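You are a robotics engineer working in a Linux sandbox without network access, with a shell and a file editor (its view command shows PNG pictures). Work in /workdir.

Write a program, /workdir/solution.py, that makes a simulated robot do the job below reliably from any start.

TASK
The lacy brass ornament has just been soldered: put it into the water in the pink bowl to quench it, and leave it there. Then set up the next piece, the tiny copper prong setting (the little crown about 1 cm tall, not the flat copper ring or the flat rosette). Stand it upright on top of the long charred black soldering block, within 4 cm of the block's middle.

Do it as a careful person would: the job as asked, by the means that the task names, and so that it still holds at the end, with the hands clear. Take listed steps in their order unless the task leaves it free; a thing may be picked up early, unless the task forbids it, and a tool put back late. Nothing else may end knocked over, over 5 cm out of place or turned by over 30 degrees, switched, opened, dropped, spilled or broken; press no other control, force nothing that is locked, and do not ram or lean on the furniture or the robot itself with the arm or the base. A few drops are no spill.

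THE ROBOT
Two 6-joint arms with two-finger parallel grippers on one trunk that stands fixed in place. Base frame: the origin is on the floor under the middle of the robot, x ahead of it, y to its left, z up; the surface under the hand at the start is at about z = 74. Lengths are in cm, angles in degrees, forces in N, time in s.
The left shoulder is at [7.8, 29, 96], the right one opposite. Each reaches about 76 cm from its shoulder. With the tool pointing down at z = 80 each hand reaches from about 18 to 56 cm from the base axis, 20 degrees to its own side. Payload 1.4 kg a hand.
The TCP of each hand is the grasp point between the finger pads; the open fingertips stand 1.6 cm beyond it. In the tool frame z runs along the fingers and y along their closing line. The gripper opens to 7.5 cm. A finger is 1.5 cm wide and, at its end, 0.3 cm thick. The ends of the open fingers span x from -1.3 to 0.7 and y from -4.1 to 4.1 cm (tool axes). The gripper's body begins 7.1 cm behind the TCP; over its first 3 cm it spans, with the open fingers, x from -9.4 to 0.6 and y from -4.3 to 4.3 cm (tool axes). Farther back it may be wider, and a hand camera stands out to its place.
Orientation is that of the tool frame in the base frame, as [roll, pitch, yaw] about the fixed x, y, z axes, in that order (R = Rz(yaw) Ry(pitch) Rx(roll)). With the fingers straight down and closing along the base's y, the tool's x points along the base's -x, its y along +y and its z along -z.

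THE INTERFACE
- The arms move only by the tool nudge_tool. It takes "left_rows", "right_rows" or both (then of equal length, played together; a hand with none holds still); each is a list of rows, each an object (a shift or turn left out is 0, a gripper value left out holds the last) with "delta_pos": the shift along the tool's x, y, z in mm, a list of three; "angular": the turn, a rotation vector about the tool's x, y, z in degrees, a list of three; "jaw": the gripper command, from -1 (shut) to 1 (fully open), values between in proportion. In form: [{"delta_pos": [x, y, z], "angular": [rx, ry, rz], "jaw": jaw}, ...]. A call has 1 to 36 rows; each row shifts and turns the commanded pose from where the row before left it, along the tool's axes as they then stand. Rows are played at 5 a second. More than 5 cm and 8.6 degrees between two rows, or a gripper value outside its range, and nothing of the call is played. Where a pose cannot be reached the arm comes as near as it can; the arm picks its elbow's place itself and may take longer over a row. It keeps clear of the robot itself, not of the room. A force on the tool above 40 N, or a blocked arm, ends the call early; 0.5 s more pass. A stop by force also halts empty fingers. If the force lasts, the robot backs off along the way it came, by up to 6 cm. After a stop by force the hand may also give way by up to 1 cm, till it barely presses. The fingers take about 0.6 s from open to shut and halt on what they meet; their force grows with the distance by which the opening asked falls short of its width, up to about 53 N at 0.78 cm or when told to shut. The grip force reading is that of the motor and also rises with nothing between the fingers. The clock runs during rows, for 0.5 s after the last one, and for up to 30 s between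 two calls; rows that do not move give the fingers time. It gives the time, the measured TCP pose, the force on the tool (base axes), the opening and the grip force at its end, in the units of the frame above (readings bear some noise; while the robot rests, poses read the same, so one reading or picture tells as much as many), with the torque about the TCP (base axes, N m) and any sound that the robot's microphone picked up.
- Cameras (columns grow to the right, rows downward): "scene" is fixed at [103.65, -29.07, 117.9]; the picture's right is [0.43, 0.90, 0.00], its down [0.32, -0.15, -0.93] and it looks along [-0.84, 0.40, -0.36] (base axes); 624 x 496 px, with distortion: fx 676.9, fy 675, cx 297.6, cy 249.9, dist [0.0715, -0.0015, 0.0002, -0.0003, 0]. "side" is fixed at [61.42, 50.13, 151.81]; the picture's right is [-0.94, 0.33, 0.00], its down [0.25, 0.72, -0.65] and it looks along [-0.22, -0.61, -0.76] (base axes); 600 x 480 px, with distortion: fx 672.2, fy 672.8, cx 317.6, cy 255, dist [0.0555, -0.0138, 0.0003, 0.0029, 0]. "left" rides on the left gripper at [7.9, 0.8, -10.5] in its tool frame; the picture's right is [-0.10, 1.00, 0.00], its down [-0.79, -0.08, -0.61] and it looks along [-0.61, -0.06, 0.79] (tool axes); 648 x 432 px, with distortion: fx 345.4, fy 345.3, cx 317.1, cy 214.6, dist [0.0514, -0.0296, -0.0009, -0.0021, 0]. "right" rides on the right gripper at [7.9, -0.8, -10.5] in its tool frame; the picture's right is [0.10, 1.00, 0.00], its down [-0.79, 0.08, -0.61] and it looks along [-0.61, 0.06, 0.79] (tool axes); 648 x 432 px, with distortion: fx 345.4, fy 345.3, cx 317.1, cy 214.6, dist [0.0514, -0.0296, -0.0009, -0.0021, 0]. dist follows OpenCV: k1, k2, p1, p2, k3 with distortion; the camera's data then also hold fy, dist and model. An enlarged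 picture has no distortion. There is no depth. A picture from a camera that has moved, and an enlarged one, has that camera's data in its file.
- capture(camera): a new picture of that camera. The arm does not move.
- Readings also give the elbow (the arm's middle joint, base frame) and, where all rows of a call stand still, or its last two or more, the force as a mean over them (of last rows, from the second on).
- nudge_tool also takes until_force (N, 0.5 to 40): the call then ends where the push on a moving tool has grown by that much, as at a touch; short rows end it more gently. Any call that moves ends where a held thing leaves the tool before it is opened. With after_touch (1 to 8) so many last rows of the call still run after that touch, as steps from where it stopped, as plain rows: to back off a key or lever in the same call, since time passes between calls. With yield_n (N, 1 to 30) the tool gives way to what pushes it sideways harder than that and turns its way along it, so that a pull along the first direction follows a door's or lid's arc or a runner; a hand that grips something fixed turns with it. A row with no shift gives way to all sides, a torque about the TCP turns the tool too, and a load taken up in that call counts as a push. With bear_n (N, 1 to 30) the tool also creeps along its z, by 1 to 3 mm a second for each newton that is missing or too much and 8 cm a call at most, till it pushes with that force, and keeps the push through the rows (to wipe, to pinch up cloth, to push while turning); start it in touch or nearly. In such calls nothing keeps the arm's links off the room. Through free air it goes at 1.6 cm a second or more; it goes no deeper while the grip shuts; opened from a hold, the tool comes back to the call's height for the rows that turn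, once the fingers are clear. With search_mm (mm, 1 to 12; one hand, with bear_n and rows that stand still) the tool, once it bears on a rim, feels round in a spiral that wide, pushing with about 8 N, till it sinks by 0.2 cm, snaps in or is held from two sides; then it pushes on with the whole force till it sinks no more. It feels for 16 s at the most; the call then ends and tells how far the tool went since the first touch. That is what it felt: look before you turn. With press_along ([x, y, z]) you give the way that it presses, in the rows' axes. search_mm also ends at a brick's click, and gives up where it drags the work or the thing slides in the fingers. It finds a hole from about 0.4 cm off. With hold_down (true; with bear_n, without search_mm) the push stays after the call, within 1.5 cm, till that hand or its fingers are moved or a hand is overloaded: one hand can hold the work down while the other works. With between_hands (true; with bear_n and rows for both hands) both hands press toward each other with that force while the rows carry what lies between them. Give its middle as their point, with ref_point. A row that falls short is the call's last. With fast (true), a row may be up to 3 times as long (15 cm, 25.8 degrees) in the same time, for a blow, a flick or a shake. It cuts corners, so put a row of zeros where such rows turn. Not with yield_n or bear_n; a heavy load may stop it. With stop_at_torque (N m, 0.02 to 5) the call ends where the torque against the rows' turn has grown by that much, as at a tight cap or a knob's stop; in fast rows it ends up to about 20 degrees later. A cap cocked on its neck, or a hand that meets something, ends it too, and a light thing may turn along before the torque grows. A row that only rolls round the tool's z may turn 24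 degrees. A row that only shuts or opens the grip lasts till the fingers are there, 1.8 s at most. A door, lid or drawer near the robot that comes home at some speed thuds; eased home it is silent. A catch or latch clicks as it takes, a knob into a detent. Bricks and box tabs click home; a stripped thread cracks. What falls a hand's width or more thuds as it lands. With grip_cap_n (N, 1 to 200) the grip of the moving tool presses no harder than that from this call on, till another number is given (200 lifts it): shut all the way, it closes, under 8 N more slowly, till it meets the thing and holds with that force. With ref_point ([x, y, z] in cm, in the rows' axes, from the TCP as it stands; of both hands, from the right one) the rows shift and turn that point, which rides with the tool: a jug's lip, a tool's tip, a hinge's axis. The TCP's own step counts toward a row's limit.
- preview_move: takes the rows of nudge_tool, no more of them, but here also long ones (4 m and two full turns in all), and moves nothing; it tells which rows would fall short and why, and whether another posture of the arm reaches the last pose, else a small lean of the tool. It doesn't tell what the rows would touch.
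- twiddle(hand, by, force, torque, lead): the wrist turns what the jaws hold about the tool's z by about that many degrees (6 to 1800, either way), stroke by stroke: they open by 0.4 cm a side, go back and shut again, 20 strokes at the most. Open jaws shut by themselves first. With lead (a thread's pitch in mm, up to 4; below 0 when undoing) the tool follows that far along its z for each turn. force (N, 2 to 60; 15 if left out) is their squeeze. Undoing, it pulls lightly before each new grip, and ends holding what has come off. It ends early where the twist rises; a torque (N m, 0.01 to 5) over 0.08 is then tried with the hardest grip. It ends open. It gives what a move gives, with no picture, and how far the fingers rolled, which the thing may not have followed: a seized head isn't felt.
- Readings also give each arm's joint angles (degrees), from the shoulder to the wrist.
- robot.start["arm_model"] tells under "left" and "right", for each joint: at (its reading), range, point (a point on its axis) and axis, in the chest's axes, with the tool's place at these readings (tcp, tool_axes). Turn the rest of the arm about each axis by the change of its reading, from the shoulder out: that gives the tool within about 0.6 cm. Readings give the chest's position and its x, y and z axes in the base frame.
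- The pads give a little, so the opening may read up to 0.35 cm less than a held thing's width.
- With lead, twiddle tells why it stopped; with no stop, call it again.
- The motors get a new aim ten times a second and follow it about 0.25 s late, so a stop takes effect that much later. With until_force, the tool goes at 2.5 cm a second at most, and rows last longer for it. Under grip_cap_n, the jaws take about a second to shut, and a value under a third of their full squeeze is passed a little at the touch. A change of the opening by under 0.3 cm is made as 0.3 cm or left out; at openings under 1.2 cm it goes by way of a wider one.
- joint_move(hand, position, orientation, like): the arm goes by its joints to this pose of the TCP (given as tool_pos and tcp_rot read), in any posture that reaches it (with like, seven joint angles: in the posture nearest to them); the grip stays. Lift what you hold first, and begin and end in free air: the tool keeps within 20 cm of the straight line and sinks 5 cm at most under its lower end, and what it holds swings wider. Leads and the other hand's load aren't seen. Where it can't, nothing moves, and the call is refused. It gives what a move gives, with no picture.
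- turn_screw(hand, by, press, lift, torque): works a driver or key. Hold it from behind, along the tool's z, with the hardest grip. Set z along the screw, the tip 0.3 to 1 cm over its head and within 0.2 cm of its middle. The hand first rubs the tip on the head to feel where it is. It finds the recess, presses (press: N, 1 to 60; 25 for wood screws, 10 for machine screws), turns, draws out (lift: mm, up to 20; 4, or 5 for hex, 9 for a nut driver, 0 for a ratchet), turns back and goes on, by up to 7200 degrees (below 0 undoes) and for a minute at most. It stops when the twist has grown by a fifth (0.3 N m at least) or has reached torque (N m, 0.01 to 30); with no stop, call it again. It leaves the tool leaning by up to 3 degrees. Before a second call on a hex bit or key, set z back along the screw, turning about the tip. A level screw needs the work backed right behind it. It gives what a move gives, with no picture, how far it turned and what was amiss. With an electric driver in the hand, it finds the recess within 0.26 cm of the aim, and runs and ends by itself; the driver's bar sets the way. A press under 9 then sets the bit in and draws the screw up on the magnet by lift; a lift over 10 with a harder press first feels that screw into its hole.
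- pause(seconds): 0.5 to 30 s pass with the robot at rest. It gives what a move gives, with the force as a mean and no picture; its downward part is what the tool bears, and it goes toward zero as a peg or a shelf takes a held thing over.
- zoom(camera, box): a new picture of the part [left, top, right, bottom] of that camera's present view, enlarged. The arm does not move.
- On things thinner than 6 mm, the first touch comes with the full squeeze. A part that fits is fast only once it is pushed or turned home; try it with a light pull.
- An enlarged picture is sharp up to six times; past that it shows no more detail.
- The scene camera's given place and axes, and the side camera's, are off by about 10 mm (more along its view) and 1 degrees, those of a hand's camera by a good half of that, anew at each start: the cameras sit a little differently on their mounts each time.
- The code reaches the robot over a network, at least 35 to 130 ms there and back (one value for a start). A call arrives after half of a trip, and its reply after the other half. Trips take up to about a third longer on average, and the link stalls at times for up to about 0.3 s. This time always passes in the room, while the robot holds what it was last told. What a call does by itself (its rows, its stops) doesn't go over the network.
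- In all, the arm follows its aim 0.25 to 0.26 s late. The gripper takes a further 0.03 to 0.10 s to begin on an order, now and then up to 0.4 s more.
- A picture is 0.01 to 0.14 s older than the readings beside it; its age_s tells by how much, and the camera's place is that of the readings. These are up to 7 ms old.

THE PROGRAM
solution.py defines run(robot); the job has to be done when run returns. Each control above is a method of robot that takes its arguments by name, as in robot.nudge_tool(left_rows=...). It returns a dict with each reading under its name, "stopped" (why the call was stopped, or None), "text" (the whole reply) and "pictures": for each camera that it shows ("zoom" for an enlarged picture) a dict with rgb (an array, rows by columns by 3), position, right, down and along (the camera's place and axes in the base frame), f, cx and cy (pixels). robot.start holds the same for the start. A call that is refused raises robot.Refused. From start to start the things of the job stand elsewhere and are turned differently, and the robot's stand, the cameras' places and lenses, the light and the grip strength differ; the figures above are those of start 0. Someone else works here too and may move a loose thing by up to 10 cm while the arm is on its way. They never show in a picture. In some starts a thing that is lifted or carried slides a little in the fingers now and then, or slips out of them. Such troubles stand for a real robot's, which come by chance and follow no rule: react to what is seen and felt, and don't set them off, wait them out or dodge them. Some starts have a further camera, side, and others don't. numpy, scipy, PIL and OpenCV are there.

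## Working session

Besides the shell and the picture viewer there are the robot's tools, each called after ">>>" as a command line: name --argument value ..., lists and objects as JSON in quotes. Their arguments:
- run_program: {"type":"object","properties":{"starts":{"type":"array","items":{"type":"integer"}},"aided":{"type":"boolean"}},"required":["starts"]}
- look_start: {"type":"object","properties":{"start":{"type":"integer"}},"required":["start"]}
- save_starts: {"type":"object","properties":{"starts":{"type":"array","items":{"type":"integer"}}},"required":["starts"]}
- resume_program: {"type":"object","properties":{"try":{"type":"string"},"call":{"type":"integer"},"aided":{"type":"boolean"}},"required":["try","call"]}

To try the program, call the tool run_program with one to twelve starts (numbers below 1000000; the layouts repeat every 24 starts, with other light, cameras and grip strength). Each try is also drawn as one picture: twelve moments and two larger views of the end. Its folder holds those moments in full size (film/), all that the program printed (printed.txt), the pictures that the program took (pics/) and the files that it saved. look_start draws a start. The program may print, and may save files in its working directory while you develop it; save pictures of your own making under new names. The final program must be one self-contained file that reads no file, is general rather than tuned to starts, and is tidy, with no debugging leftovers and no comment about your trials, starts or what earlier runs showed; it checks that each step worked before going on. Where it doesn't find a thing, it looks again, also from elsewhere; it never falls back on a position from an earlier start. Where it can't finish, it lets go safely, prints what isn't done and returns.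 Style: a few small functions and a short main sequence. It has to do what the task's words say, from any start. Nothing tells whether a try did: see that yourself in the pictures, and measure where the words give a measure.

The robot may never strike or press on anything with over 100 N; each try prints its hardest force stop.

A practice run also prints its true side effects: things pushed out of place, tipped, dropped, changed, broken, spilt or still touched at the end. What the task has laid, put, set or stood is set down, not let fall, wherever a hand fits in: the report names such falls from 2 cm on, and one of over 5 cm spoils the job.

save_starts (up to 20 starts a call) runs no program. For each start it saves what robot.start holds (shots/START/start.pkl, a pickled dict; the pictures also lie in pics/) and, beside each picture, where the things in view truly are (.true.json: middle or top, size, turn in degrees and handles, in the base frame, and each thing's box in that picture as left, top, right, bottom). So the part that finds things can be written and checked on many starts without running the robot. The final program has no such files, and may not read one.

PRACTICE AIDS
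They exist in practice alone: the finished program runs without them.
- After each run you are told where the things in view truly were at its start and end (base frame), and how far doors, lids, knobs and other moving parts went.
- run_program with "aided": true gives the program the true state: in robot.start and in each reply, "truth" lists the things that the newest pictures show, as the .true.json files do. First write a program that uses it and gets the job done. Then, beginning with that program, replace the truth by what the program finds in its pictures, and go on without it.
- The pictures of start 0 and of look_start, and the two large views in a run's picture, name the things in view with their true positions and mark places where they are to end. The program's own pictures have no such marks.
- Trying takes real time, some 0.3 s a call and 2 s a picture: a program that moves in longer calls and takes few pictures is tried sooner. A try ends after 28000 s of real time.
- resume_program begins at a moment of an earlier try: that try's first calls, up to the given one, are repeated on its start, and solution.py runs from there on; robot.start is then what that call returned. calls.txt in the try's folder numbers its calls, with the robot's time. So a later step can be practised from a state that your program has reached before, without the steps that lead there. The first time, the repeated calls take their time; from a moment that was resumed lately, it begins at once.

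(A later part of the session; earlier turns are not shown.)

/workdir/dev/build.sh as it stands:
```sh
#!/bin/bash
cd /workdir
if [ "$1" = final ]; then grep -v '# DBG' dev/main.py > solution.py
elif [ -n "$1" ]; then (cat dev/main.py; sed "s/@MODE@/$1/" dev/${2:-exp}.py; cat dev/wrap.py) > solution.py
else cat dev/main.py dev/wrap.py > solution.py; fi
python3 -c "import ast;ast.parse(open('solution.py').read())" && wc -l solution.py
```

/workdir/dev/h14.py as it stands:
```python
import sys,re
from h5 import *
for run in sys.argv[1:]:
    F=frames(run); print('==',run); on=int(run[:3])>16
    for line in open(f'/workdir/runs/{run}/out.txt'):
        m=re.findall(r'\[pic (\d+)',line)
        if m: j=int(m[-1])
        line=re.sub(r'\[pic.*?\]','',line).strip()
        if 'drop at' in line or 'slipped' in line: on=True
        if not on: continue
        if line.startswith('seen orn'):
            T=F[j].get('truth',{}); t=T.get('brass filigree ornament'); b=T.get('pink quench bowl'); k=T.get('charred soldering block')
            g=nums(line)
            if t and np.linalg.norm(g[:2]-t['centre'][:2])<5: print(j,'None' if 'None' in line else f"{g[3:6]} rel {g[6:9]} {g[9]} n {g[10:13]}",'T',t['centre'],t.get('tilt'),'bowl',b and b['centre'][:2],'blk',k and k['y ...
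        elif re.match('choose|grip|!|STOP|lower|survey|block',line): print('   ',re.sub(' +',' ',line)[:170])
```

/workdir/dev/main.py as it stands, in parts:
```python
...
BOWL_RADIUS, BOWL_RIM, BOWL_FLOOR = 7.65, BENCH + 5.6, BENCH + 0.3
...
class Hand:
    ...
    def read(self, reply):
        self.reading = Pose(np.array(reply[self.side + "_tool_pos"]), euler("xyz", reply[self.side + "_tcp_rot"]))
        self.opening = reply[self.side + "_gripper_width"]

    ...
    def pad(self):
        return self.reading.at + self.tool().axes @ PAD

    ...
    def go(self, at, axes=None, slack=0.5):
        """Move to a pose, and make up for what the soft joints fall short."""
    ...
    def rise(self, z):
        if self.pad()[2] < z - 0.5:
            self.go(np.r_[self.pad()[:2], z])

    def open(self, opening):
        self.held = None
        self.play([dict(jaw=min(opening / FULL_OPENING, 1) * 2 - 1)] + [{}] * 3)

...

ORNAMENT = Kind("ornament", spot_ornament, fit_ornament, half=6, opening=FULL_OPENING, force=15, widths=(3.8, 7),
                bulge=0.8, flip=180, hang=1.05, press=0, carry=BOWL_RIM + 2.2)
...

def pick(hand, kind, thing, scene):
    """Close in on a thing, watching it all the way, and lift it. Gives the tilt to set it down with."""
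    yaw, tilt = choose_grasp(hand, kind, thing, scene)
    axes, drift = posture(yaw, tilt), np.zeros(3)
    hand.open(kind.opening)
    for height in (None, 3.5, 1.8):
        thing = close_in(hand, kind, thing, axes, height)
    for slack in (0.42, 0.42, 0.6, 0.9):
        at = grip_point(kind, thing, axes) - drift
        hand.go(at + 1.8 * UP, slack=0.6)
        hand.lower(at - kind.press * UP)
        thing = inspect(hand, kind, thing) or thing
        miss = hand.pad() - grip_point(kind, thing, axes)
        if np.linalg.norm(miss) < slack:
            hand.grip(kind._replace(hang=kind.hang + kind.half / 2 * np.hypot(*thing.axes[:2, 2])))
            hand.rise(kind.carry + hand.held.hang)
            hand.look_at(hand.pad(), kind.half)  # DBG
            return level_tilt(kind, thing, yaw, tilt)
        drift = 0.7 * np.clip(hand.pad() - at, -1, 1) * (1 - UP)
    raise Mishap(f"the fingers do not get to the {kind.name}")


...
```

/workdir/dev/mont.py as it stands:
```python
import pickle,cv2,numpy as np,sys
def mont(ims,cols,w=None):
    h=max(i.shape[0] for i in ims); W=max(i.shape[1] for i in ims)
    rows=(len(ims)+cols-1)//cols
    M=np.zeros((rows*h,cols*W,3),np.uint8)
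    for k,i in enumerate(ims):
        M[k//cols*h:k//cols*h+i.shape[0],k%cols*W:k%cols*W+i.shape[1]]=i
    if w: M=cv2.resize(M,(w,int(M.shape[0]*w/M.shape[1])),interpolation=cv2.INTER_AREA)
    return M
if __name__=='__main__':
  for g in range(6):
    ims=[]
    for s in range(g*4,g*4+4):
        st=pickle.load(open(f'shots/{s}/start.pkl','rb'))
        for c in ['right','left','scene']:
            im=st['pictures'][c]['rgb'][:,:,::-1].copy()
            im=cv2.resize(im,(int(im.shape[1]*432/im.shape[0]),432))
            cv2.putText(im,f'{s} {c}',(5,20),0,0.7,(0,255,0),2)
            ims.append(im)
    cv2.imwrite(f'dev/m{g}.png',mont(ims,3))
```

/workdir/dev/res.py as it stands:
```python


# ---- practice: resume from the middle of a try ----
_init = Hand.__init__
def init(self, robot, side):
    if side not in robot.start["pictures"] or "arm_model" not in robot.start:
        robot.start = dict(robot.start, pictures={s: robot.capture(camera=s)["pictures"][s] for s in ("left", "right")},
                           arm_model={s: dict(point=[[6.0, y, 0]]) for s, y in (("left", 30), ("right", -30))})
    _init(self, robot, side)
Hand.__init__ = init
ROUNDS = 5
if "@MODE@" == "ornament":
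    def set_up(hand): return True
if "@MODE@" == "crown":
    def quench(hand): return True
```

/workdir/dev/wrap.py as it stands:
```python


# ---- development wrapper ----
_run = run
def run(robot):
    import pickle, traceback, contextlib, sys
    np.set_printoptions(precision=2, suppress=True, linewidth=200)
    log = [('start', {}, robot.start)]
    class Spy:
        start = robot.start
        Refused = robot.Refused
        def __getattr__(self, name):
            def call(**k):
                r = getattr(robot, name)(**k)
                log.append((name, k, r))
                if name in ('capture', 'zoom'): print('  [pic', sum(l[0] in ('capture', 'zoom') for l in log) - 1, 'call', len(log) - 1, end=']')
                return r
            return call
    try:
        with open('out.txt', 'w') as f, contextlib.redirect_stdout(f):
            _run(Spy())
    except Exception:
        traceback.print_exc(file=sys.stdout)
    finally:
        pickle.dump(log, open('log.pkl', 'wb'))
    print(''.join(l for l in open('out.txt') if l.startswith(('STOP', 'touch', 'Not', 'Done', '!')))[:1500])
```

>>> resume_program --try "016_start2" --call 39 --aided true

```text
start 2: the program ran to its end; ended at 225 s after 168 calls; force stops 0; side effects: none; picture: runs/022_start2/film.png
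truly, at the start (base frame, cm): brass filigree ornament middle [45.4, -4.1, 78.2], turned -90.0 degrees; pink quench bowl middle [59.0, -8.0, 76.8], turned -90.0 degrees; copper prong setting middle [57.3, 8.9, 74.4], turned -136.0 degrees; charred soldering block middle [43.6, 6.8, 76.1], turned -90.0 degrees; flux brush middle [33.7, -6.4, 76.8], turned -91.0 degrees; round wooden block middle [40.3, -12.5, 78.1], turned -90.0 degrees; flux dish middle [33.9, -8.6, 75.5], turned -90.0 degrees; copper halo ring middle [33.5, -17.8, 74.1], turned -90.0 degrees; sooted clay tile middle [38.9, 7.4, 74.4], turned -90.0 degrees; steel binding wire middle [39.0, -21.0, 74.0], turned -90.0 degrees; chain nose pliers handle middle [33.4, -26.7, 74.5], turned to 0.0 degrees (shut 0.0, open 35.0); chain nose pliers middle [36.2, -26.6, 74.5], turned -90.0 degrees; jump ring middle [41.5, -25.2, 74.0], turned -90.0 degrees; broken black tile middle [48.7, 9.8, 74.4], turned -90.0 degrees; bent copper strip middle [39.6, -29.9, 74.0], turned -90.0 degrees; tiny copper rosette middle [53.5, -18.1, 74.1], turned -90.0 degrees
truly, at the end (base frame, cm): brass filigree ornament middle [59.7, -7.2, 75.3], turned -25.0 degrees; pink quench bowl middle [59.1, -8.1, 76.8], turned -89.0 degrees; copper prong setting middle [57.3, 8.9, 74.4], turned -136.0 degrees; charred soldering block middle [42.7, 6.6, 76.1], turned -99.0 degrees; chain nose pliers handle middle [33.4, -26.7, 74.5], turned to 0.0 degrees (shut 0.0, open 35.0); chain nose pliers middle [36.2, -26.6, 74.5], turned -90.0 degrees; bent copper strip middle [39.6, -29.9, 74.0], turned -90.0 degrees; fine copper wire middle [39.2, -38.3, 74.0], turned -90.0 degrees; bright copper wire middle [41.2, -36.4, 74.2],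 turned -90.0 degrees; brass square middle [41.6, -34.4, 74.0], turned -90.0 degrees; thick copper wire middle [42.2, -36.9, 74.1], turned -90.0 degrees; rusty chasing punch middle [39.4, -44.2, 74.6], turned -90.0 degrees; bright copper wire middle [44.1, -33.9, 74.1], turned -90.0 degrees; fine copper wire middle [40.1, -43.9, 74.0], turned -90.0 degrees; fine copper wire middle [39.9, -44.2, 74.0], turned -90.0 degrees; clay crucible middle [45.5, -38.2, 75.4], turned -98.0 degrees
truly, parts that move: chain nose pliers handle turns from 0 (shut) to 35 (open) degrees: 0 at the start, 0 to 0 on the way, 0 at the end; blue lined tool drawer slides from 0 (shut) to 330 (open) mm: 0 at the start, 0 to 0 on the way, 0 at the end
! the fingers missed the ornament
Done: the ornament lies in the water and the crown stands on the block.
```

>>> resume_program --try "011_start13" --call 36 --aided true

```text
start 13: the program ran to its end; ended at 124 s after 75 calls; force stops 0; side effects: none; picture: runs/023_start13/film.png
truly, at the start (base frame, cm): brass filigree ornament middle [35.4, -4.1, 78.2], turned -90.0 degrees; pink quench bowl middle [49.0, -8.0, 76.8], turned -90.0 degrees; copper prong setting middle [51.0, 10.5, 74.4], turned 176.0 degrees; charred soldering block middle [33.6, 6.8, 76.1], turned -90.0 degrees; round wooden block middle [30.3, -12.5, 78.1], turned -90.0 degrees; sooted clay tile middle [28.9, 7.4, 74.4], turned -90.0 degrees; broken black tile middle [38.7, 9.8, 74.4], turned -90.0 degrees; flux brush middle [23.7, -6.4, 76.8], turned -91.0 degrees; flux dish middle [23.9, -8.6, 75.5], turned -90.0 degrees; steel binding wire middle [29.0, -21.0, 74.0], turned -90.0 degrees; copper halo ring middle [23.5, -17.8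, 74.1], turned -90.0 degrees; jump ring middle [31.5, -25.2, 74.0], turned -90.0 degrees; chain nose pliers handle middle [23.4, -26.7, 74.5], turned to 0.0 degrees (shut 0.0, open 35.0); chain nose pliers middle [26.2, -26.6, 74.5], turned -90.0 degrees; tiny copper rosette middle [43.5, -18.1, 74.1], turned -90.0 degrees; bent wire snippet middle [33.9, -27.7, 74.0], turned -90.0 degrees
truly, at the end (base frame, cm): brass filigree ornament middle [49.1, -7.7, 75.3], turned -146.0 degrees; pink quench bowl middle [49.1, -8.1, 76.8], turned -91.0 degrees; copper prong setting middle [51.0, 10.5, 74.4], turned 176.0 degrees; charred soldering block middle [33.5, 6.8, 76.1], turned -90.0 degrees; bright copper wire middle [31.2, -36.4, 74.2], turned -90.0 degrees; clay crucible middle [35.5, -38.2, 75.4], turned -98.0 degrees; chain nose pliers middle [26.2, -26.6, 74.5], turned -90.0 degrees; brass square middle [31.6, -34.4, 74.0], turned -90.0 degrees; bent copper strip middle [29.6, -29.9, 74.0], turned -90.0 degrees; thick copper wire middle [32.2, -36.9, 74.1], turned -90.0 degrees; fine copper wire middle [29.2, -38.3, 74.0], turned -90.0 degrees; bright copper wire middle [34.1, -33.9, 74.1], turned -90.0 degrees; chain nose pliers handle middle [23.4, -26.7, 74.5], turned to 0.0 degrees (shut 0.0, open 35.0); rusty chasing punch middle [29.4, -44.2, 74.6], turned -90.0 degrees; jump ring middle [31.5, -25.2, 74.0], turned -90.0 degrees; fine copper wire middle [30.1, -43.9, 74.0], turned -90.0 degrees
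truly, parts that move: chain nose pliers handle turns from 0 (shut) to 35 (open) degrees: 0 at the start, 0 to 0 on the way, 0 at the end
Done: the ornament lies in the water and the crown stands on the block.
```

>>> resume_program --try "014_start27" --call 37 --aided true

```text
start 27: the program ran to its end; ended at 244 s after 176 calls; force stops 0; side effects: none; picture: runs/024_start27/film.png
truly, at the start (base frame, cm): brass filigree ornament middle [40.4, -4.1, 78.2], turned -90.0 degrees; pink quench bowl middle [54.0, -8.0, 76.8], turned -90.0 degrees; copper prong setting middle [55.0, 9.9, 74.4], turned 176.0 degrees; charred soldering block middle [38.6, 6.8, 76.1], turned -90.0 degrees; round wooden block middle [35.3, -12.5, 78.1], turned -90.0 degrees; flux brush middle [28.7, -6.4, 76.8], turned -91.0 degrees; flux dish middle [28.9, -8.6, 75.5], turned -90.0 degrees; copper halo ring middle [28.5, -17.8, 74.1], turned -90.0 degrees; steel binding wire middle [34.0, -21.0, 74.0], turned -90.0 degrees; sooted clay tile middle [33.9, 7.4, 74.4], turned -90.0 degrees; chain nose pliers handle middle [28.4, -26.7, 74.5], turned to 0.0 degrees (shut 0.0, open 35.0); jump ring middle [36.5, -25.2, 74.0], turned -90.0 degrees; chain nose pliers middle [31.2, -26.6, 74.5], turned -90.0 degrees; broken black tile middle [43.7, 9.8, 74.4], turned -90.0 degrees; bent copper strip middle [34.6, -29.9, 74.0], turned -90.0 degrees; tiny copper rosette middle [48.5, -18.1, 74.1], turned -90.0 degrees
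truly, at the end (base frame, cm): brass filigree ornament middle [57.7, -7.2, 75.3], turned 20.0 degrees; pink quench bowl middle [56.3, -7.5, 76.8], turned -95.0 degrees; copper prong setting middle [55.0, 9.9, 74.4], turned 176.0 degrees; charred soldering block middle [37.3, 6.3, 76.1], turned -89.0 degrees; chain nose pliers middle [31.2, -26.6, 74.5], turned -90.0 degrees; chain nose pliers handle middle [28.4, -26.7, 74.5], turned to 0.0 degrees (shut 0.0, open 35.0); bent copper strip middle [34.6, -29.9, 74.0], turned -90.0 degrees; fine copper wire middle [34.2, -38.3, 74.0], turned -90.0 degrees; bright copper wire middle [36.2, -36.4, 74.2], turned -90.0 degrees; brass square middle [36.6, -34.4, 74.0], turned -90.0 degrees; thick copper wire middle [37.2, -36.9, 74.1], turned -90.0 degrees; clay crucible middle [40.5, -38.2, 75.4], turned -98.0 degrees; bright copper wire middle [39.1, -33.9, 74.1], turned -90.0 degrees; rusty chasing punch middle [34.4, -44.2, 74.6], turned -90.0 degrees; jump ring middle [36.5, -25.2, 74.0], turned -90.0 degrees; fine copper wire middle [35.1, -43.9, 74.0], turned -90.0 degrees
truly, parts that move: chain nose pliers handle turns from 0 (shut) to 35 (open) degrees: 0 at the start, 0 to 0 on the way, 0 at the end; blue lined tool drawer slides from 0 (shut) to 330 (open) mm: 0 at the start, 0 to 0 on the way, 0 at the end
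STOP stopped in row 6 (right hand): the held thing left the tool; the commanded pose is now the measured one
! the ornament slipped out of the fingers
STOP stopped in row 1 (right hand): the held thing left the tool; the commanded pose is now the measured one
! the fingers missed the ornament
Done: the ornament lies in the water and the crown stands on the block.
```

```bash
cd /workdir/dev; python3 h14.py 021_start27 022_start2 023_start13 024_start27 | cut -c1-200
```

```text
== 021_start27
    survey right [ 8.15 -0.79 -10.75] [ 0.47 2.29 -1.31] 1436 bowl 1.3668487 [53.34 -7.13 80.19]
    block 1.0252537 [38.51 6.82 77.38] 100.50000000000001
9 [44.99 -3.81 76.49] rel [ 11.46   6.55 -20.19] -80.0 n [0.86 0.14 0.5 ] T [45.4, -5.4, 76.1] 60 bowl [54.0, -8.0] blk -90.0
    choose 80.8 [344 25] 87.6 crowding 0.11
10 [44.94 -3.77 76.96] rel [ 1.56  0.59 -6.53] -75.0 n [0.85 0.15 0.5 ] T [45.4, -5.4, 76.1] 60 bowl [54.0, -8.0] blk -90.0
11 [44.98 -3.92 76.9 ] rel [ 0.53  0.49 -4.4 ] -72.0 n [0.86 0.14 0.49] T [45.4, -5.4, 76.1] 60 bowl [54.0, -8.0] blk -90.0
12 [45.   -3.93 76.85] rel [ 0.39  0.76 -2.63] -72.0 n [0.85 0.14 0.5 ] T [45.4, -5.4, 76.1] 60 bowl [54.0, -8.0] blk -90.0
    lower [79.48 79.16 78.69 78.48 78.46 78.37 78.01 77.79] err [ 0.32 -0.08 0.09] lag 1.02
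13 [44.79 -3.78 76.77] rel [ 0.01  0.98 -1.01] -73.0 n [0.88 0.12 0.45] T [45.4, -5.4, 76.1] 61 bowl [54.0, -8.0] blk -87.0
    lower [79.24 79.25 79.29 79.3 79.17 78.74 78.63 78.43 78.23 78. 77.96 77.9 77.87 77.87] err [0.51 0.14 0.31] lag 3.34
14 [44.96 -3.85 76.8 ] rel [ 0.41  0.47 -1.17] -72.0 n [0.87 0.14 0.48] T [45.4, -5.4, 76.1] 60 bowl [54.0, -8.0] blk -86.0
    grip 4.46
    STOP stopped in row 4 (right hand): the held thing left the tool; the commanded pose is now the measured one
    ! the ornament slipped out of the fingers
    survey right [ 8.16 -0.79 -10.75] [ 0.57 2.32 -1.26] 1518 bowl 1.3548367 [53.46 -7.16 80.1 ]
    block 0.97620904 [37.4 6.59 77.38] 106.5
21 [45.6  -4.97 76.2 ] rel [ 11.64   5.33 -20.26] -27.0 n [0.95 0.21 0.25] T [45.7, -6.7, 76.1] 79 bowl [54.0, -8.0] blk -84.0
    choose 84.5 [352 45] 93.1 crowding 0.17
22 [45.14 -5.1  77.15] rel [ 1.74  0.05 -6.46] 24.0 n [0.95 0.22 0.22] T [45.7, -6.7, 76.1] 79 bowl [54.0, -8.0] blk -84.0
23 [45.34 -5.3  77.1 ] rel [ 0.18 -0.7  -4.6 ] 13.0 n [0.97 0.17 0.14] T [45.7, -6.7, 76.1] 79 bowl [54.0, -8.0] blk -84.0
24 [45.43 -5.26 77.09] rel [-0.01 -0.31 -2.91] 13.0 n [0.95 0.19 0.25] T [45.7, -6.7, 76.1] 79 bowl [54.0, -8.0] blk -84.0
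    lower [80. 79.66 79.09 78.87 78.69 78.54 78.5 78.43 78.25 78.23 78.19] err [0.66 0.17 0.1 ] lag 1.61
25 [45.01 -5.18 77.2 ] rel [-0.91 -0.18 -0.99] 20.0 n [0.91 0.32 0.26] T [45.6, -6.8, 76.3] 76 bowl [54.2, -8.0] blk -85.0
    lower [79.75 79.9 79.59 79.2 78.85 78.69 78.4 78.19] err [ 0.17 0.16 -0.01] lag 1.04
26 [45.16 -5.04 77.08] rel [ 0.61  0.04 -1.1 ] 21.0 n [0.92 0.38 0.11] T [45.7, -6.6, 76.1] 81 bowl [54.2, -8.0] blk -91.0
    lower [80. 80.09 80.16 79.85 79.64 79.21 78.76 78.39 78.02] err [ 0.03 0.04 -0.1 ] lag 1.09
27 None T [45.7, -6.6, 76.1] 81 bowl [54.2, -8.0] blk -91.0
    grip 2.23
    ! the fingers missed the ornament
    survey right [ 8.16 -0.79 -10.75] [ 0.57 2.39 -1.24] 1448 bowl 1.4520235 [55.54 -6.91 80.15]
    block 1.0012761 [36.6 8.93 77.38] 99.0
34 [45.16 -6.84 76.29] rel [ 11.56   3.32 -20.15] -18.0 n [0.71 0.69 0.13] T [45.8, -8.3, 76.2] 83 bowl [56.1, -7.7] blk -91.0
    choose 76.3 [28 45] 76.4 crowding 0.0
35 [45.29 -7.28 77.33] rel [ 1.39  1.   -6.13] 56.0 n [0.72 0.68 0.17] T [45.8, -8.3, 76.2] 83 bowl [56.1, -7.7] blk -91.0
36 [45.16 -7.02 77.33] rel [ 0.   -0.35 -4.72] 67.0 n [0.69 0.71 0.14] T [45.8, -8.3, 76.2] 83 bowl [56.1, -7.7] blk -91.0
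37 None T [45.8, -8.3, 76.2] 83 bowl [56.1, -7.7] blk -91.0
    lower [80.19 79.86 79.41 78.89 78.51 78.35] err [ 0.01 -0.02 -0.01] lag -0.09
38 None T [45.8, -8.3, 76.1] 82 bowl [56.1, -7.7] blk -91.0
    grip 4.74
    STOP stopped in row 3 (right hand): the held thing left the tool; the commanded pose is now the measured one
    ! the ornament slipped out of the fingers
    survey right [ 8.15 -0.79 -10.76] [ 0.47 2.39 -1.27] 1438 bowl 1.3397216 [55.71 -7.08 80.15]
    block 0.99911225 [36.65 8.73 77.37] 99.0
46 [45.27 -6.29 76.27] rel [ 11.49   3.9  -20.15] -29.0 n [0.44 0.88 0.19] T [45.9, -7.6, 76.1] 79 bowl [56.2, -7.7] blk -91.0
    choose 78.0 [336 30] 81.0 crowding 0.01
47 [45.01 -6.26 76.73] rel [ 1.28 -0.28 -6.75] -29.0 n [0.46 0.87 0.16] T [45.9, -7.6, 76.1] 79 bowl [56.2, -7.7] blk -91.0
48 [45.21 -6.49 76.7 ] rel [ 0.35 -0.04 -4.45] -29.0 n [0.47 0.87 0.17] T [45.9, -7.6, 76.1] 79 bowl [56.2, -7.7] blk -91.0
49 [45.1  -6.45 76.74] rel [ 0.02  0.23 -2.98] -29.0 n [0.46 0.87 0.18] T [45.9, -7.6, 76.1] 79 bowl [56.2, -7.7] blk -91.0
    lower [79.72 79.29 78.91 78.37 77.93 77.77] err [-0.04 -0.07 0. ] lag -0.19
50 [45.12 -6.54 76.79] rel [ 0.15  0.15 -0.98] -29.0 n [0.51 0.85 0.14] T [45.9, -7.6, 76.1] 79 bowl [56.2, -7.7] blk -91.0
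    grip 1.61
    ! the fingers missed the ornament
    survey right [ 8.17 -0.79 -10.77] [ 0.44 2.39 -1.32] 1406 bowl 1.4447237 [55.87 -6.91 80.15]
    block 1.0344634 [36.74 8.78 77.37] 99.0
58 [45.18 -6.27 76.13] rel [ 11.46   3.72 -20.09] -41.0 n [0.35 0.92 0.15] T [45.8, -7.5, 76.1] 82 bowl [56.3, -7.6] blk -91.0
    choose 75.8 [340 25] 78.4 crowding 0.0
59 [44.91 -6.26 76.75] rel [ 0.99 -0.09 -6.76] -46.0 n [0.37 0.92 0.13] T [45.8, -7.5, 76.1] 82 bowl [56.3, -7.6] blk -91.0
60 [45.1  -6.5  76.65] rel [ 0.25 -0.35 -4.79] -53.0 n [0.38 0.92 0.12] T [45.8, -7.5, 76.1] 82 bowl [56.3, -7.6] blk -91.0
61 [45.17 -6.43 76.67] rel [ 0.04  0.22 -2.56] -51.0 n [0.37 0.92 0.13] T [45.8, -7.5, 76.1] 82 bowl [56.3, -7.6] blk -91.0
    lower [79.23 79.13 78.56 78.19 77.68] err [ 0.07 -0.07 -0.03] lag 0.05
62 [45.07 -6.38 76.66] rel [-0.11  0.26 -1.02] -50.0 n [0.37 0.92 0.14] T [45.8, -7.5, 76.1] 82 bowl [56.3, -7.6] blk -91.0
    grip 1.67
    ! the fingers missed the ornament
== 022_start2
    survey right [ 8.06 -0.68 -10.02] [-1.85 5.75 1.19] 1739 bowl 1.2436687 [57.53 -6.42 80.72]
    block 0.99181175 [43.1 8.06 77.39] 100.50000000000001
8 [49.62 -3.11 76.94] rel [ 15.82   7.23 -19.36] -185.0 n [ 0.98 -0.16  0.14] T [50.3, -5.2, 76.2] 83 bowl [59.0, -8.0] blk -90.0
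    choose 54.6 [344 45] 56.9 crowding 0.0
9 [49.66 -2.62 77.72] rel [ 2.35  0.68 -5.72] -215.0 n [ 0.97 -0.17  0.19] T [50.3, -5.2, 76.2] 83 bowl [59.0, -8.0] blk -90.0
10 [49.85 -2.94 77.67] rel [ 0.18 -1.02 -4.6 ] -247.0 n [ 0.97 -0.16  0.19] T [50.3, -5.2, 76.2] 83 bowl [59.0, -8.0] blk -90.0
11 [49.77 -2.82 77.66] rel [-0.1  -0.73 -2.76] -230.0 n [ 0.97 -0.19  0.14] T [50.3, -5.2, 76.2] 83 bowl [59.0, -8.0] blk -90.0
    lower [80.42 80. 79.63 79.28 79.18 79.2 79.15 78.78] err [0.71 0.13 0.09] lag 1.17
12 [49.59 -2.63 77.74] rel [-1.   -0.72 -1.04] -257.0 n [ 0.92 -0.11  0.38] T [50.2, -4.9, 76.2] 71 bowl [59.0, -8.0] blk -90.0
    lower [80.15 80.2 80.26 80.34 80.25 79.84 79.41 79. 78.8 78.79 78.73] err [0.14 0.14 0.06] lag 1.95
13 None T [50.0, -4.9, 74.9] 0 bowl [59.0, -8.0] blk -93.0
    grip 0.0
    ! the fingers missed the ornament
    survey right [ 8.07 -0.67 -10.04] [-1.83 5.9 1.34] 1663 bowl 1.2267251 [57.98 -6.12 80.7 ]
    block 1.0023757 [42.57 8.67 77.39] 97.5
21 [49.49 -2.39 75.36] rel [ 15.76   8.04 -20.78] -83.0 n [ 0.01 -0.02  1.  ] T [50.0, -4.9, 74.9] 0 bowl [59.0, -8.0] blk -93.0
    choose 25.1 [340 15] 70.2 crowding 1.06
22 [49.69 -2.41 75.74] rel [ 1.31  0.25 -6.37] -87.0 n [-0.  0.  1.] T [50.0, -4.9, 74.9] 0 bowl [59.0, -8.0] blk -93.0
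23 [49.84 -2.61 75.68] rel [ 0.6   0.4  -3.61] -87.0 n [ 0.01 -0.01  1.  ] T [50.0, -4.9, 74.9] 0 bowl [59.0, -8.0] blk -93.0
24 [49.77 -2.62 75.71] rel [-0.02  0.6  -2.03] -87.0 n [-0.   -0.01  1.  ] T [50.0, -4.9, 74.9] 0 bowl [59.0, -8.0] blk -93.0
    lower [77.74 77.66 77.43 77.08 76.73 76.34 76.29 76.21 76.19 76.17 76.16 76.14 76.12 76.07 76.06] err [0.45 0.24 0.1 ] lag 2.34
25 [49.72 -2.47 75.57] rel [-0.25  0.61 -0.49] -87.0 n [0. 0. 1.] T [50.0, -4.9, 74.9] 0 bowl [59.0, -8.0] blk -95.0
    lower [77.14 77.96 77.91 77.71 77.25 76.83 76.46 76.24 76.2 76.15 76.11 76.1 76.09] err [0.01 0.04 0.38] lag 3.42
26 [49.28 -3.05 75.78] rel [ 0.11  0.23 -0.41] -95.0 n [-0.02 -0.06  1.  ] T [49.6, -5.4, 75.0] 3 bowl [59.0, -8.0] blk -99.0
    lower [77.53 77.48 77.46 77.47 77.32 77. 76.58 76.3 76.2 76.17 76.16 76.15 76.16 76.11] err [0.18 0.08 0.07] lag 2.3
27 [49.34 -3.26 75.91] rel [ 0.14  0.42 -0.2 ] -97.0 n [-0.03 -0.11  0.99] T [49.6, -5.5, 75.0] 7 bowl [59.0, -8.0] blk -99.0
    grip 5.77
    choose 9.3 [24.67 25. ] 12.3 crowding 0.08
    lower [77.58 77.22 76.72 76.68 76.58 76.51 76.48] err [0.45 0.26 3.63] lag 1.3
    survey right [ 8.07 -0.67 -10.03] [-1.8 6.07 1.18] 1820 bowl 1.3254827 [57.82 -6.28 80.7 ]
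    block 1.0742278 [42.17 8.32 77.39] 91.5
== 023_start13
    survey right [ 7.71 -0.37 -9.99] [-0.07 -0.61 0.63] 1015 bowl 1.4579905 [48.83 -8.33 79.6 ]
    block 0.9791501 [33.36 7.65 77.38] 99.0
9 [40.6  -7.79 76.5 ] rel [  6.83   2.43 -19.65] -239.0 n [-0.99  0.06 -0.11] T [40.7, -8.4, 76.4] 96 bowl [49.0, -8.0] blk -90.0
    choose 61.9 [ 0 45] 67.4 crowding 0.1
10 [40.85 -7.59 76.3 ] rel [ 1.97  0.63 -7.52] -206.0 n [-0.99  0.06 -0.1 ] T [40.7, -8.4, 76.4] 96 bowl [49.0, -8.0] blk -90.0
11 [40.96 -7.81 76.26] rel [ 0.22  0.64 -4.54] -193.0 n [-0.99  0.06 -0.1 ] T [40.7, -8.4, 76.4] 96 bowl [49.0, -8.0] blk -90.0
12 [40.91 -7.79 76.25] rel [-0.22  0.67 -2.99] -198.0 n [-0.99  0.07 -0.08] T [40.7, -8.4, 76.4] 96 bowl [49.0, -8.0] blk -90.0
    lower [79.25 78.76 78.37 77.89 77.48 77.23] err [-0.04 0.01 -0.07] lag -0.23
13 None T [40.7, -8.4, 76.4] 96 bowl [49.0, -8.0] blk -90.0
    grip 6.01
    choose 39.4 [-48.17 -10. ] 43.2 crowding 0.0
    lower [80.34 80.05 79.52 79.21 78.85 78.34 78.04 77.64 77.21 77.01 76.98 76.93 76.51 76.37 76.34 76.32 76.29] err [0.29 0.21 3.4 ] lag 2.35
    survey right [ 7.71 -0.37 -10.01] [ 0.03 -0.54 0.51] 1036 bowl 1.4664942 [48.83 -8.33 79.6 ]
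    block 1.0114509 [33.28 8.02 77.37] 99.0
== 024_start27
    survey right [ 8.16 -0.78 -10.75] [ 0.48 2.25 -1.22] 1523 bowl 1.3659618 [53.47 -7.15 80.11]
    block 1.0378855 [38.35 7.13 77.38] 100.50000000000001
9 [45.16 -3.76 76.36] rel [ 11.33   6.43 -20.19] -82.0 n [ 0.87 -0.    0.5 ] T [45.6, -5.4, 76.1] 59 bowl [54.0, -8.0] blk -90.0
    choose 64.9 [348 20] 85.3 crowding 0.45
10 [45.24 -3.69 76.76] rel [ 1.53  0.77 -6.84] -79.0 n [0.86 0.   0.52] T [45.6, -5.4, 76.1] 59 bowl [54.0, -8.0] blk -90.0
11 [45.27 -3.87 76.81] rel [ 0.35  0.49 -4.4 ] -76.0 n [ 0.85 -0.    0.52] T [45.6, -5.4, 76.1] 59 bowl [54.0, -8.0] blk -90.0
12 [45.39 -3.84 76.68] rel [ 0.86  0.98 -2.64] -75.0 n [0.85 0.   0.53] T [45.6, -5.4, 76.1] 59 bowl [54.0, -8.0] blk -90.0
    lower [79.32 78.64 78.34 78.29 78.25 78.18 77.88 77.61 77.55] err [ 0.35 -0.02 0.04] lag 1.1
13 [44.95 -3.84 76.61] rel [-0.28  0.76 -0.94] -97.0 n [ 0.94 -0.15  0.3 ] T [45.7, -5.3, 76.2] 62 bowl [54.0, -8.0] blk -85.0
    lower [79.11 79.15 79.27 79.29 79.27 78.8 78.46 78.2 78. 77.8 77.79 77.77 77.75 77.75 77.76 77.72] err [0.34 0.14 0.23] lag 3.29
14 [45.16 -3.92 76.75] rel [ 0.51  0.52 -1.07] -85.0 n [0.84 0.02 0.55] T [45.5, -5.5, 76.1] 58 bowl [54.0, -8.0] blk -87.0
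    grip 4.5
    STOP stopped in row 6 (right hand): the held thing left the tool; the commanded pose is now the measured one
    ! the ornament slipped out of the fingers
    survey right [ 8.18 -0.77 -10.77] [ 0.54 2.36 -1.23] 1454 bowl 1.3684276 [53.63 -7.16 80.09]
    block 0.9958267 [37.17 8.85 77.39] 103.50000000000001
21 [45.35 -4.91 76.59] rel [ 11.47   5.46 -19.62] -29.0 n [0.94 0.23 0.25] T [45.7, -6.5, 76.1] 77 bowl [54.0, -8.0] blk -87.0
    choose 81.5 [356 45] 86.2 crowding 0.07
22 [45.16 -4.89 77.17] rel [ 1.32  0.35 -6.87] 26.0 n [0.96 0.21 0.19] T [45.7, -6.5, 76.1] 77 bowl [54.0, -8.0] blk -87.0
23 [45.26 -5.03 77.24] rel [ 0.22 -0.74 -4.32] -262.0 n [0.93 0.22 0.28] T [45.7, -6.5, 76.1] 77 bowl [54.0, -8.0] blk -87.0
24 [45.32 -5.03 77.12] rel [ 0.32 -0.79 -2.74] -254.0 n [0.94 0.21 0.25] T [45.7, -6.5, 76.1] 77 bowl [54.0, -8.0] blk -87.0
    lower [79.85 79.56 79.23 78.75 78.53 78.33 78.29 78.21] err [ 0.1 -0.05 0.1 ] lag 0.75
25 [45.14 -5.07 77.18] rel [-0.15 -0.71 -1.03] -254.0 n [0.94 0.26 0.24] T [45.6, -6.6, 76.2] 78 bowl [54.0, -8.0] blk -87.0
    STOP stopped in row 1 (right hand): the held thing left the tool; the commanded pose is now the measured one
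    grip 0.0
    ! the fingers missed the ornament
    survey right [ 8.17 -0.77 -10.77] [ 0.53 2.27 -1.24] 1334 bowl 1.395722 [55.38 -7.08 80.14]
    block 1.0389178 [36.95 8.81 77.37] 102.0
33 [45.22 -3.33 75.13] rel [ 11.53   6.91 -21.02] -29.0 n [ 0.01 -0.    1.  ] T [46.0, -4.3, 74.9] 0 bowl [55.7, -7.8] blk -88.0
    choose 7.4 [348 10] 44.3 crowding 0.86
34 [45.06 -3.16 75.12] rel [ 0.51  0.54 -6.9 ] -27.0 n [0.01 0.   1.  ] T [46.0, -4.3, 74.9] 0 bowl [55.7, -7.8] blk -88.0
35 [45.22 -3.3  75.14] rel [ 0.21  0.22 -3.47] -28.0 n [0. 0. 1.] T [46.0, -4.3, 74.9] 0 bowl [55.7, -7.8] blk -88.0
36 [45.19 -3.22 75.16] rel [ 0.13  0.18 -1.86] -29.0 n [0.01 0.   1.  ] T [46.0, -4.3, 74.9] 0 bowl [55.7, -7.8] blk -88.0
    lower [77.02 76.77 76.47 76.05 75.75 75.67 75.65 75.63 75.61 75.58 75.57 75.55 75.54 75.52 75.53 75.54 75.52 75.51 75.51 75.5 ] err [0.1 0.15 0.09] lag 2.63
37 [45.11 -3.2  74.93] rel [-0.12  0.1  -0.57] -30.0 n [-0.  0.  1.] T [46.0, -4.3, 74.9] 0 bowl [55.7, -7.8] blk -88.0
    grip 4.77
    choose 10.3 [24.91 20. ] 10.3 crowding 0.0
    lower [77.33 76.98 76.84 76.49 76.35 76.22 76.09 76.07 76. 75.88] err [0.76 0.28 2.97] lag 2.14
    survey right [ 8.17 -0.77 -10.77] [ 0.67 2.4 -1.35] 1445 bowl 1.3150295 [55.76 -6.67 80.09]
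    block 1.0412143 [37.18 6.47 77.38] 102.0
```

```bash
cd /workdir; cat dev/show.py; python3 dev/show.py 021_start27 9,10,12,13,14,15,21,24,26 3 1500
```

```text
import pickle,cv2,sys,numpy as np
sys.path.insert(0,'/workdir/dev')
from mont import mont
def pics(run):
    L=pickle.load(open(f'/workdir/runs/{run}/log.pkl','rb'))
    return [(i,list(r['pictures'].values())[0],r,n,k) for i,(n,k,r) in enumerate(L) if n in('capture','zoom')]
if __name__=='__main__':
    import glob,os
    run=os.path.basename(glob.glob('/workdir/runs/'+sys.argv[1]+'*')[0])
    P=pics(run); sel=eval('np.r_['+sys.argv[2]+']') if len(sys.argv)>2 else range(len(P))
    cols=int(sys.argv[3]) if len(sys.argv)>3 else 5
    ims=[]
    for j in sel:
        if j>=len(P): continue
        i,p,r,n,k=P[j]; im=p['rgb'][:,:,::-1].copy(); s=min(648/im.shape[1],432/im.shape[0])
        im=cv2.resize(im,None,fx=s,fy=s,interpolation=cv2.INTER_AREA); cv2.putText(im,f'{j} c{i}',(5,25),0,0.9,(0,255,0),2); ims.append(im)
    cv2.imwrite('/workdir/dev/a.png',mont(ims,cols,min(int(sys.argv[4]) if len(sys.argv)>4 else 1800,cols*648))); print(len(P))
63
```

View /workdir/dev/a.png

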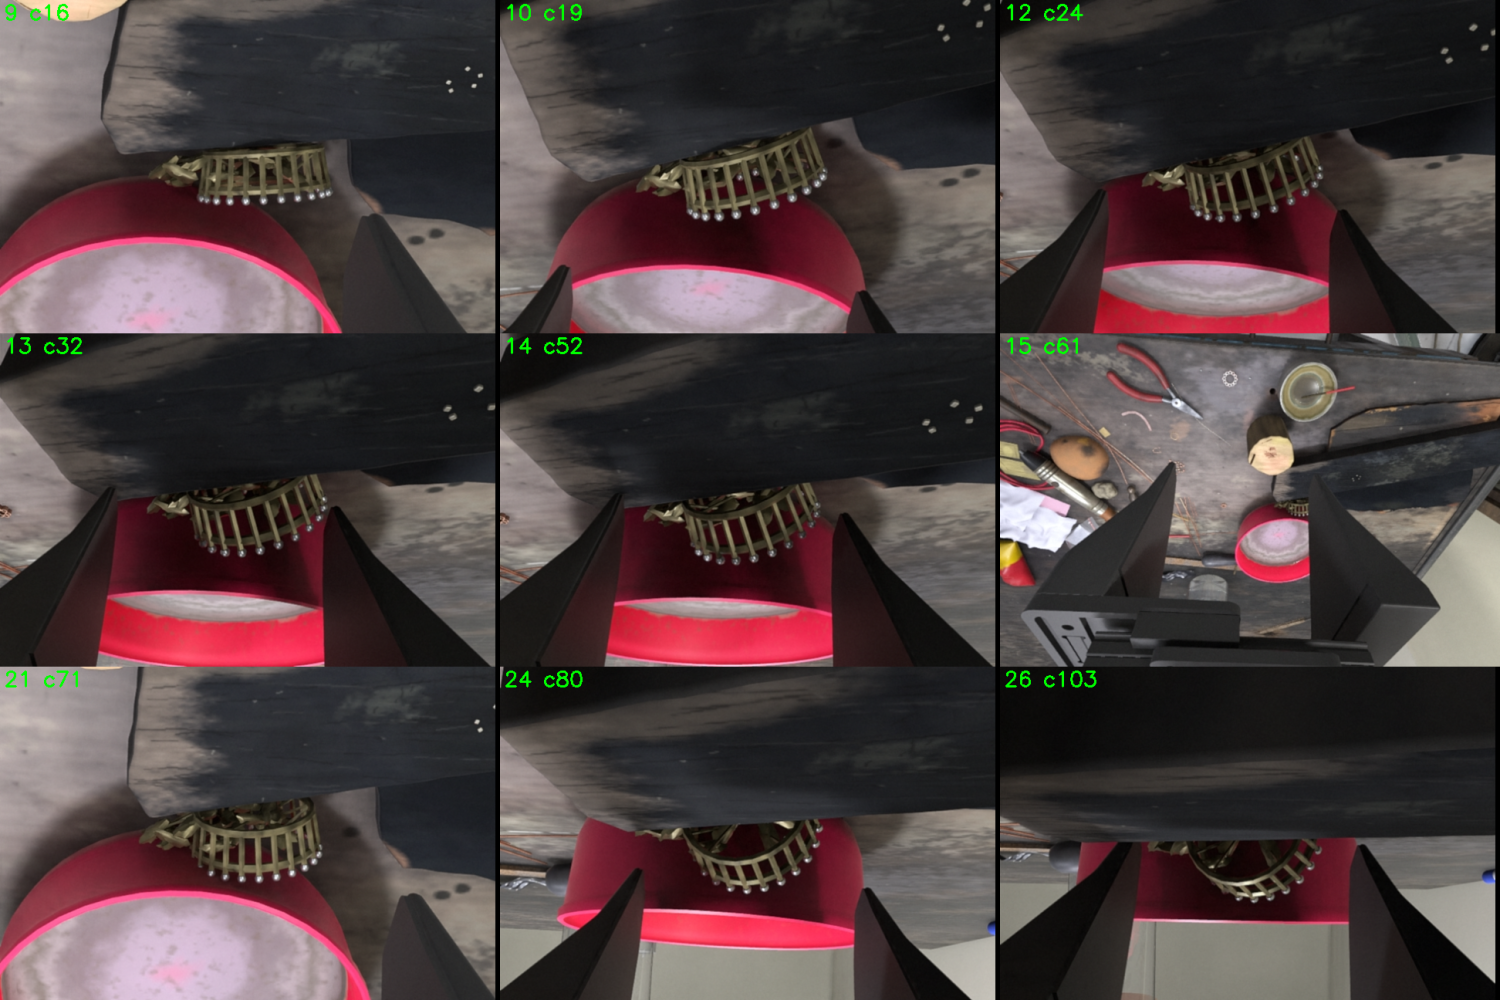

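```bash
cd /workdir; cp dev/main.py dev/main_v3.py; python3 - <<'E'
s=open('dev/main.py').read()
s=s.replace("widths=(3.8, 7)","widths=(1.3, 7)")
s=s.replace('''def pick(hand, kind, thing, scene):''','''def lift(hand, bowl):
    """Lift the held thing, drawing it out from under the bowl's rim if it lay beside the bowl."""
    at = np.r_[hand.pad()[:2], hand.held.carry + hand.held.hang]
    if bowl is not None:
        distance = np.linalg.norm((at - bowl)[:2])
        if -1 < distance - BOWL_RADIUS < 0.55 * hand.held.half:
            at[:2] = bowl[:2] + (at - bowl)[:2] * (BOWL_RADIUS + 0.55 * hand.held.half) / distance
    hand.go(at)


def pick(hand, kind, thing, scene):''')
s=s.replace("            hand.rise(kind.carry + hand.held.hang)\n","            lift(hand, scene.bowl)\n")
open('dev/main.py','w').write(s)
E
sed -i 's/^ROUNDS = 5/ROUNDS = 7/' dev/res.py; dev/build.sh ornament res
```

```text
887 solution.py
```

>>> resume_program --try "016_start27" --call 38 --aided true

```text
start 27: the program ran to its end; ended at 251 s after 202 calls; force stops 0; side effects: none; picture: runs/025_start27/film.png
truly, at the start (base frame, cm): brass filigree ornament middle [40.4, -4.1, 78.2], turned -90.0 degrees; pink quench bowl middle [54.0, -8.0, 76.8], turned -90.0 degrees; copper prong setting middle [55.0, 9.9, 74.4], turned 176.0 degrees; charred soldering block middle [38.6, 6.8, 76.1], turned -90.0 degrees; round wooden block middle [35.3, -12.5, 78.1], turned -90.0 degrees; flux brush middle [28.7, -6.4, 76.8], turned -91.0 degrees; flux dish middle [28.9, -8.6, 75.5], turned -90.0 degrees; copper halo ring middle [28.5, -17.8, 74.1], turned -90.0 degrees; steel binding wire middle [34.0, -21.0, 74.0], turned -90.0 degrees; sooted clay tile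 middle [33.9, 7.4, 74.4], turned -90.0 degrees; chain nose pliers handle middle [28.4, -26.7, 74.5], turned to 0.0 degrees (shut 0.0, open 35.0); jump ring middle [36.5, -25.2, 74.0], turned -90.0 degrees; chain nose pliers middle [31.2, -26.6, 74.5], turned -90.0 degrees; broken black tile middle [43.7, 9.8, 74.4], turned -90.0 degrees; bent copper strip middle [34.6, -29.9, 74.0], turned -90.0 degrees; tiny copper rosette middle [48.5, -18.1, 74.1], turned -90.0 degrees
truly, at the end (base frame, cm): brass filigree ornament middle [57.5, -8.3, 75.3], turned -11.0 degrees; pink quench bowl middle [56.8, -7.9, 76.8], turned -95.0 degrees; copper prong setting middle [55.0, 9.9, 74.4], turned 176.0 degrees; charred soldering block middle [36.2, 5.3, 76.1], turned -82.0 degrees; chain nose pliers middle [31.2, -26.6, 74.5], turned -90.0 degrees; chain nose pliers handle middle [28.4, -26.7, 74.5], turned to 0.0 degrees (shut 0.0, open 35.0); bent copper strip middle [34.6, -29.9, 74.0], turned -90.0 degrees; fine copper wire middle [34.2, -38.3, 74.0], turned -90.0 degrees; bright copper wire middle [36.2, -36.4, 74.2], turned -90.0 degrees; brass square middle [36.6, -34.4, 74.0], turned -90.0 degrees; thick copper wire middle [37.2, -36.9, 74.1], turned -90.0 degrees; clay crucible middle [40.5, -38.2, 75.4], turned -98.0 degrees; bright copper wire middle [39.1, -33.9, 74.1], turned -90.0 degrees; rusty chasing punch middle [34.4, -44.2, 74.6], turned -90.0 degrees; fine copper wire middle [35.1, -43.9, 74.0], turned -90.0 degrees; fine copper wire middle [34.9, -44.2, 74.0], turned -90.0 degrees
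truly, parts that move: chain nose pliers handle turns from 0 (shut) to 35 (open) degrees: 0 at the start, 0 to 0 on the way, 0 at the end; blue lined tool drawer slides from 0 (shut) to 330 (open) mm: 0 at the start, 0 to 0 on the way, 0 at the end
STOP stopped in row 1 (right hand): the held thing left the tool; the commanded pose is now the measured one
! the fingers missed the ornament
Done: the ornament lies in the water and the crown stands on the block.
```

>>> resume_program --try "014_start27" --call 37 --aided true

```text
start 27: the program ran to its end; ended at 269 s after 214 calls; force stops 0; side effects: none; picture: runs/026_start27/film.png
truly, at the start (base frame, cm): brass filigree ornament middle [40.4, -4.1, 78.2], turned -90.0 degrees; pink quench bowl middle [54.0, -8.0, 76.8], turned -90.0 degrees; copper prong setting middle [55.0, 9.9, 74.4], turned 176.0 degrees; charred soldering block middle [38.6, 6.8, 76.1], turned -90.0 degrees; round wooden block middle [35.3, -12.5, 78.1], turned -90.0 degrees; flux brush middle [28.7, -6.4, 76.8], turned -91.0 degrees; flux dish middle [28.9, -8.6, 75.5], turned -90.0 degrees; copper halo ring middle [28.5, -17.8, 74.1], turned -90.0 degrees; steel binding wire middle [34.0, -21.0, 74.0], turned -90.0 degrees; sooted clay tile middle [33.9, 7.4, 74.4], turned -90.0 degrees; chain nose pliers handle middle [28.4, -26.7, 74.5], turned to 0.0 degrees (shut 0.0, open 35.0); jump ring middle [36.5, -25.2, 74.0], turned -90.0 degrees; chain nose pliers middle [31.2, -26.6, 74.5], turned -90.0 degrees; broken black tile middle [43.7, 9.8, 74.4], turned -90.0 degrees; bent copper strip middle [34.6, -29.9, 74.0], turned -90.0 degrees; tiny copper rosette middle [48.5, -18.1, 74.1], turned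 -90.0 degrees
truly, at the end (base frame, cm): brass filigree ornament middle [55.2, -7.9, 75.3], turned -34.0 degrees; pink quench bowl middle [54.7, -8.1, 76.8], turned -90.0 degrees; copper prong setting middle [55.0, 9.9, 74.4], turned 176.0 degrees; charred soldering block middle [37.5, 6.3, 76.1], turned -94.0 degrees; chain nose pliers middle [31.2, -26.6, 74.5], turned -90.0 degrees; chain nose pliers handle middle [28.4, -26.7, 74.5], turned to 0.0 degrees (shut 0.0, open 35.0); bent copper strip middle [34.6, -29.9, 74.0], turned -90.0 degrees; fine copper wire middle [34.2, -38.3, 74.0], turned -90.0 degrees; bright copper wire middle [36.2, -36.4, 74.2], turned -90.0 degrees; brass square middle [36.6, -34.4, 74.0], turned -90.0 degrees; thick copper wire middle [37.2, -36.9, 74.1], turned -90.0 degrees; bright copper wire middle [39.1, -33.9, 74.1], turned -90.0 degrees; clay crucible middle [40.5, -38.2, 75.4], turned -98.0 degrees; rusty chasing punch middle [34.4, -44.2, 74.6], turned -90.0 degrees; jump ring middle [36.5, -25.2, 74.0], turned -90.0 degrees; fine copper wire middle [35.1, -43.9, 74.0], turned -90.0 degrees
truly, parts that move: chain nose pliers handle turns from 0 (shut) to 35 (open) degrees: 0 at the start, 0 to 0 on the way, 0 at the end; blue lined tool drawer slides from 0 (shut) to 330 (open) mm: 0 at the start, 0 to 0 on the way, 0 at the end
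STOP stopped in row 4 (right hand): the held thing left the tool; the commanded pose is now the measured one
! the ornament slipped out of the fingers
! the fingers do not get to the ornament
Done: the ornament lies in the water and the crown stands on the block.
```

>>> resume_program --try "010_start16" --call 37 --aided true

```text
start 16: the program ran to its end; ended at 174 s after 116 calls; force stops 0; side effects: none; picture: runs/027_start16/film.png
truly, at the start (base frame, cm): brass filigree ornament middle [40.4, -4.1, 78.2], turned -90.0 degrees; pink quench bowl middle [54.0, -8.0, 76.8], turned -90.0 degrees; copper prong setting middle [58.9, 3.9, 74.4], turned -163.0 degrees; charred soldering block middle [38.6, 6.8, 76.1], turned -90.0 degrees; round wooden block middle [35.3, -12.5, 78.1], turned -90.0 degrees; flux brush middle [28.7, -6.4, 76.8], turned -91.0 degrees; flux dish middle [28.9, -8.6, 75.5], turned -90.0 degrees; copper halo ring middle [28.5, -17.8, 74.1], turned -90.0 degrees; steel binding wire middle [34.0, -21.0, 74.0], turned -90.0 degrees; chain nose pliers handle middle [28.4, -26.7, 74.5], turned to 0.0 degrees (shut 0.0, open 35.0); jump ring middle [36.5, -25.2, 74.0], turned -90.0 degrees; chain nose pliers middle [31.2, -26.6, 74.5], turned -90.0 degrees; sooted clay tile middle [33.9, 7.4, 74.4], turned -90.0 degrees; bent copper strip middle [34.6, -29.9, 74.0], turned -90.0 degrees; tiny copper rosette middle [48.5, -18.1, 74.1], turned -90.0 degrees; fine copper wire middle [49.7, -23.0, 74.0], turned -90.0 degrees
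truly, at the end (base frame, cm): brass filigree ornament middle [55.3, -8.2, 75.3], turned -63.0 degrees; pink quench bowl middle [54.1, -8.0, 76.8], turned -90.0 degrees; copper prong setting middle [58.9, 3.9, 74.4], turned -163.0 degrees; charred soldering block middle [38.3, 6.7, 76.1], turned -91.0 degrees; chain nose pliers middle [31.2, -26.6, 74.5], turned -90.0 degrees; chain nose pliers handle middle [28.4, -26.7, 74.5], turned to 0.0 degrees (shut 0.0, open 35.0); bent copper strip middle [34.6, -29.9, 74.0], turned -90.0 degrees; fine copper wire middle [34.2, -38.3, 74.0], turned -90.0 degrees; bright copper wire middle [36.2, -36.4, 74.2], turned -90.0 degrees; brass square middle [36.6, -34.4, 74.0], turned -90.0 degrees; thick copper wire middle [37.2, -36.9, 74.1], turned -90.0 degrees; clay crucible middle [40.5, -38.2, 75.4], turned -98.0 degrees; bright copper wire middle [39.1, -33.9, 74.1], turned -90.0 degrees; rusty chasing punch middle [34.4, -44.2, 74.6], turned -90.0 degrees; jump ring middle [36.5, -25.2, 74.0], turned -90.0 degrees; fine copper wire middle [35.1, -43.9, 74.0], turned -90.0 degrees
truly, parts that move: chain nose pliers handle turns from 0 (shut) to 35 (open) degrees: 0 at the start, 0 to 0 on the way, 0 at the end; blue lined tool drawer slides from 0 (shut) to 330 (open) mm: 0 at the start, 0 to 0 on the way, 0 at the end
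STOP stopped in row 4 (right hand): the held thing left the tool; the commanded pose is now the measured one
! the ornament slipped out of the fingers
Done: the ornament lies in the water and the crown stands on the block.
```

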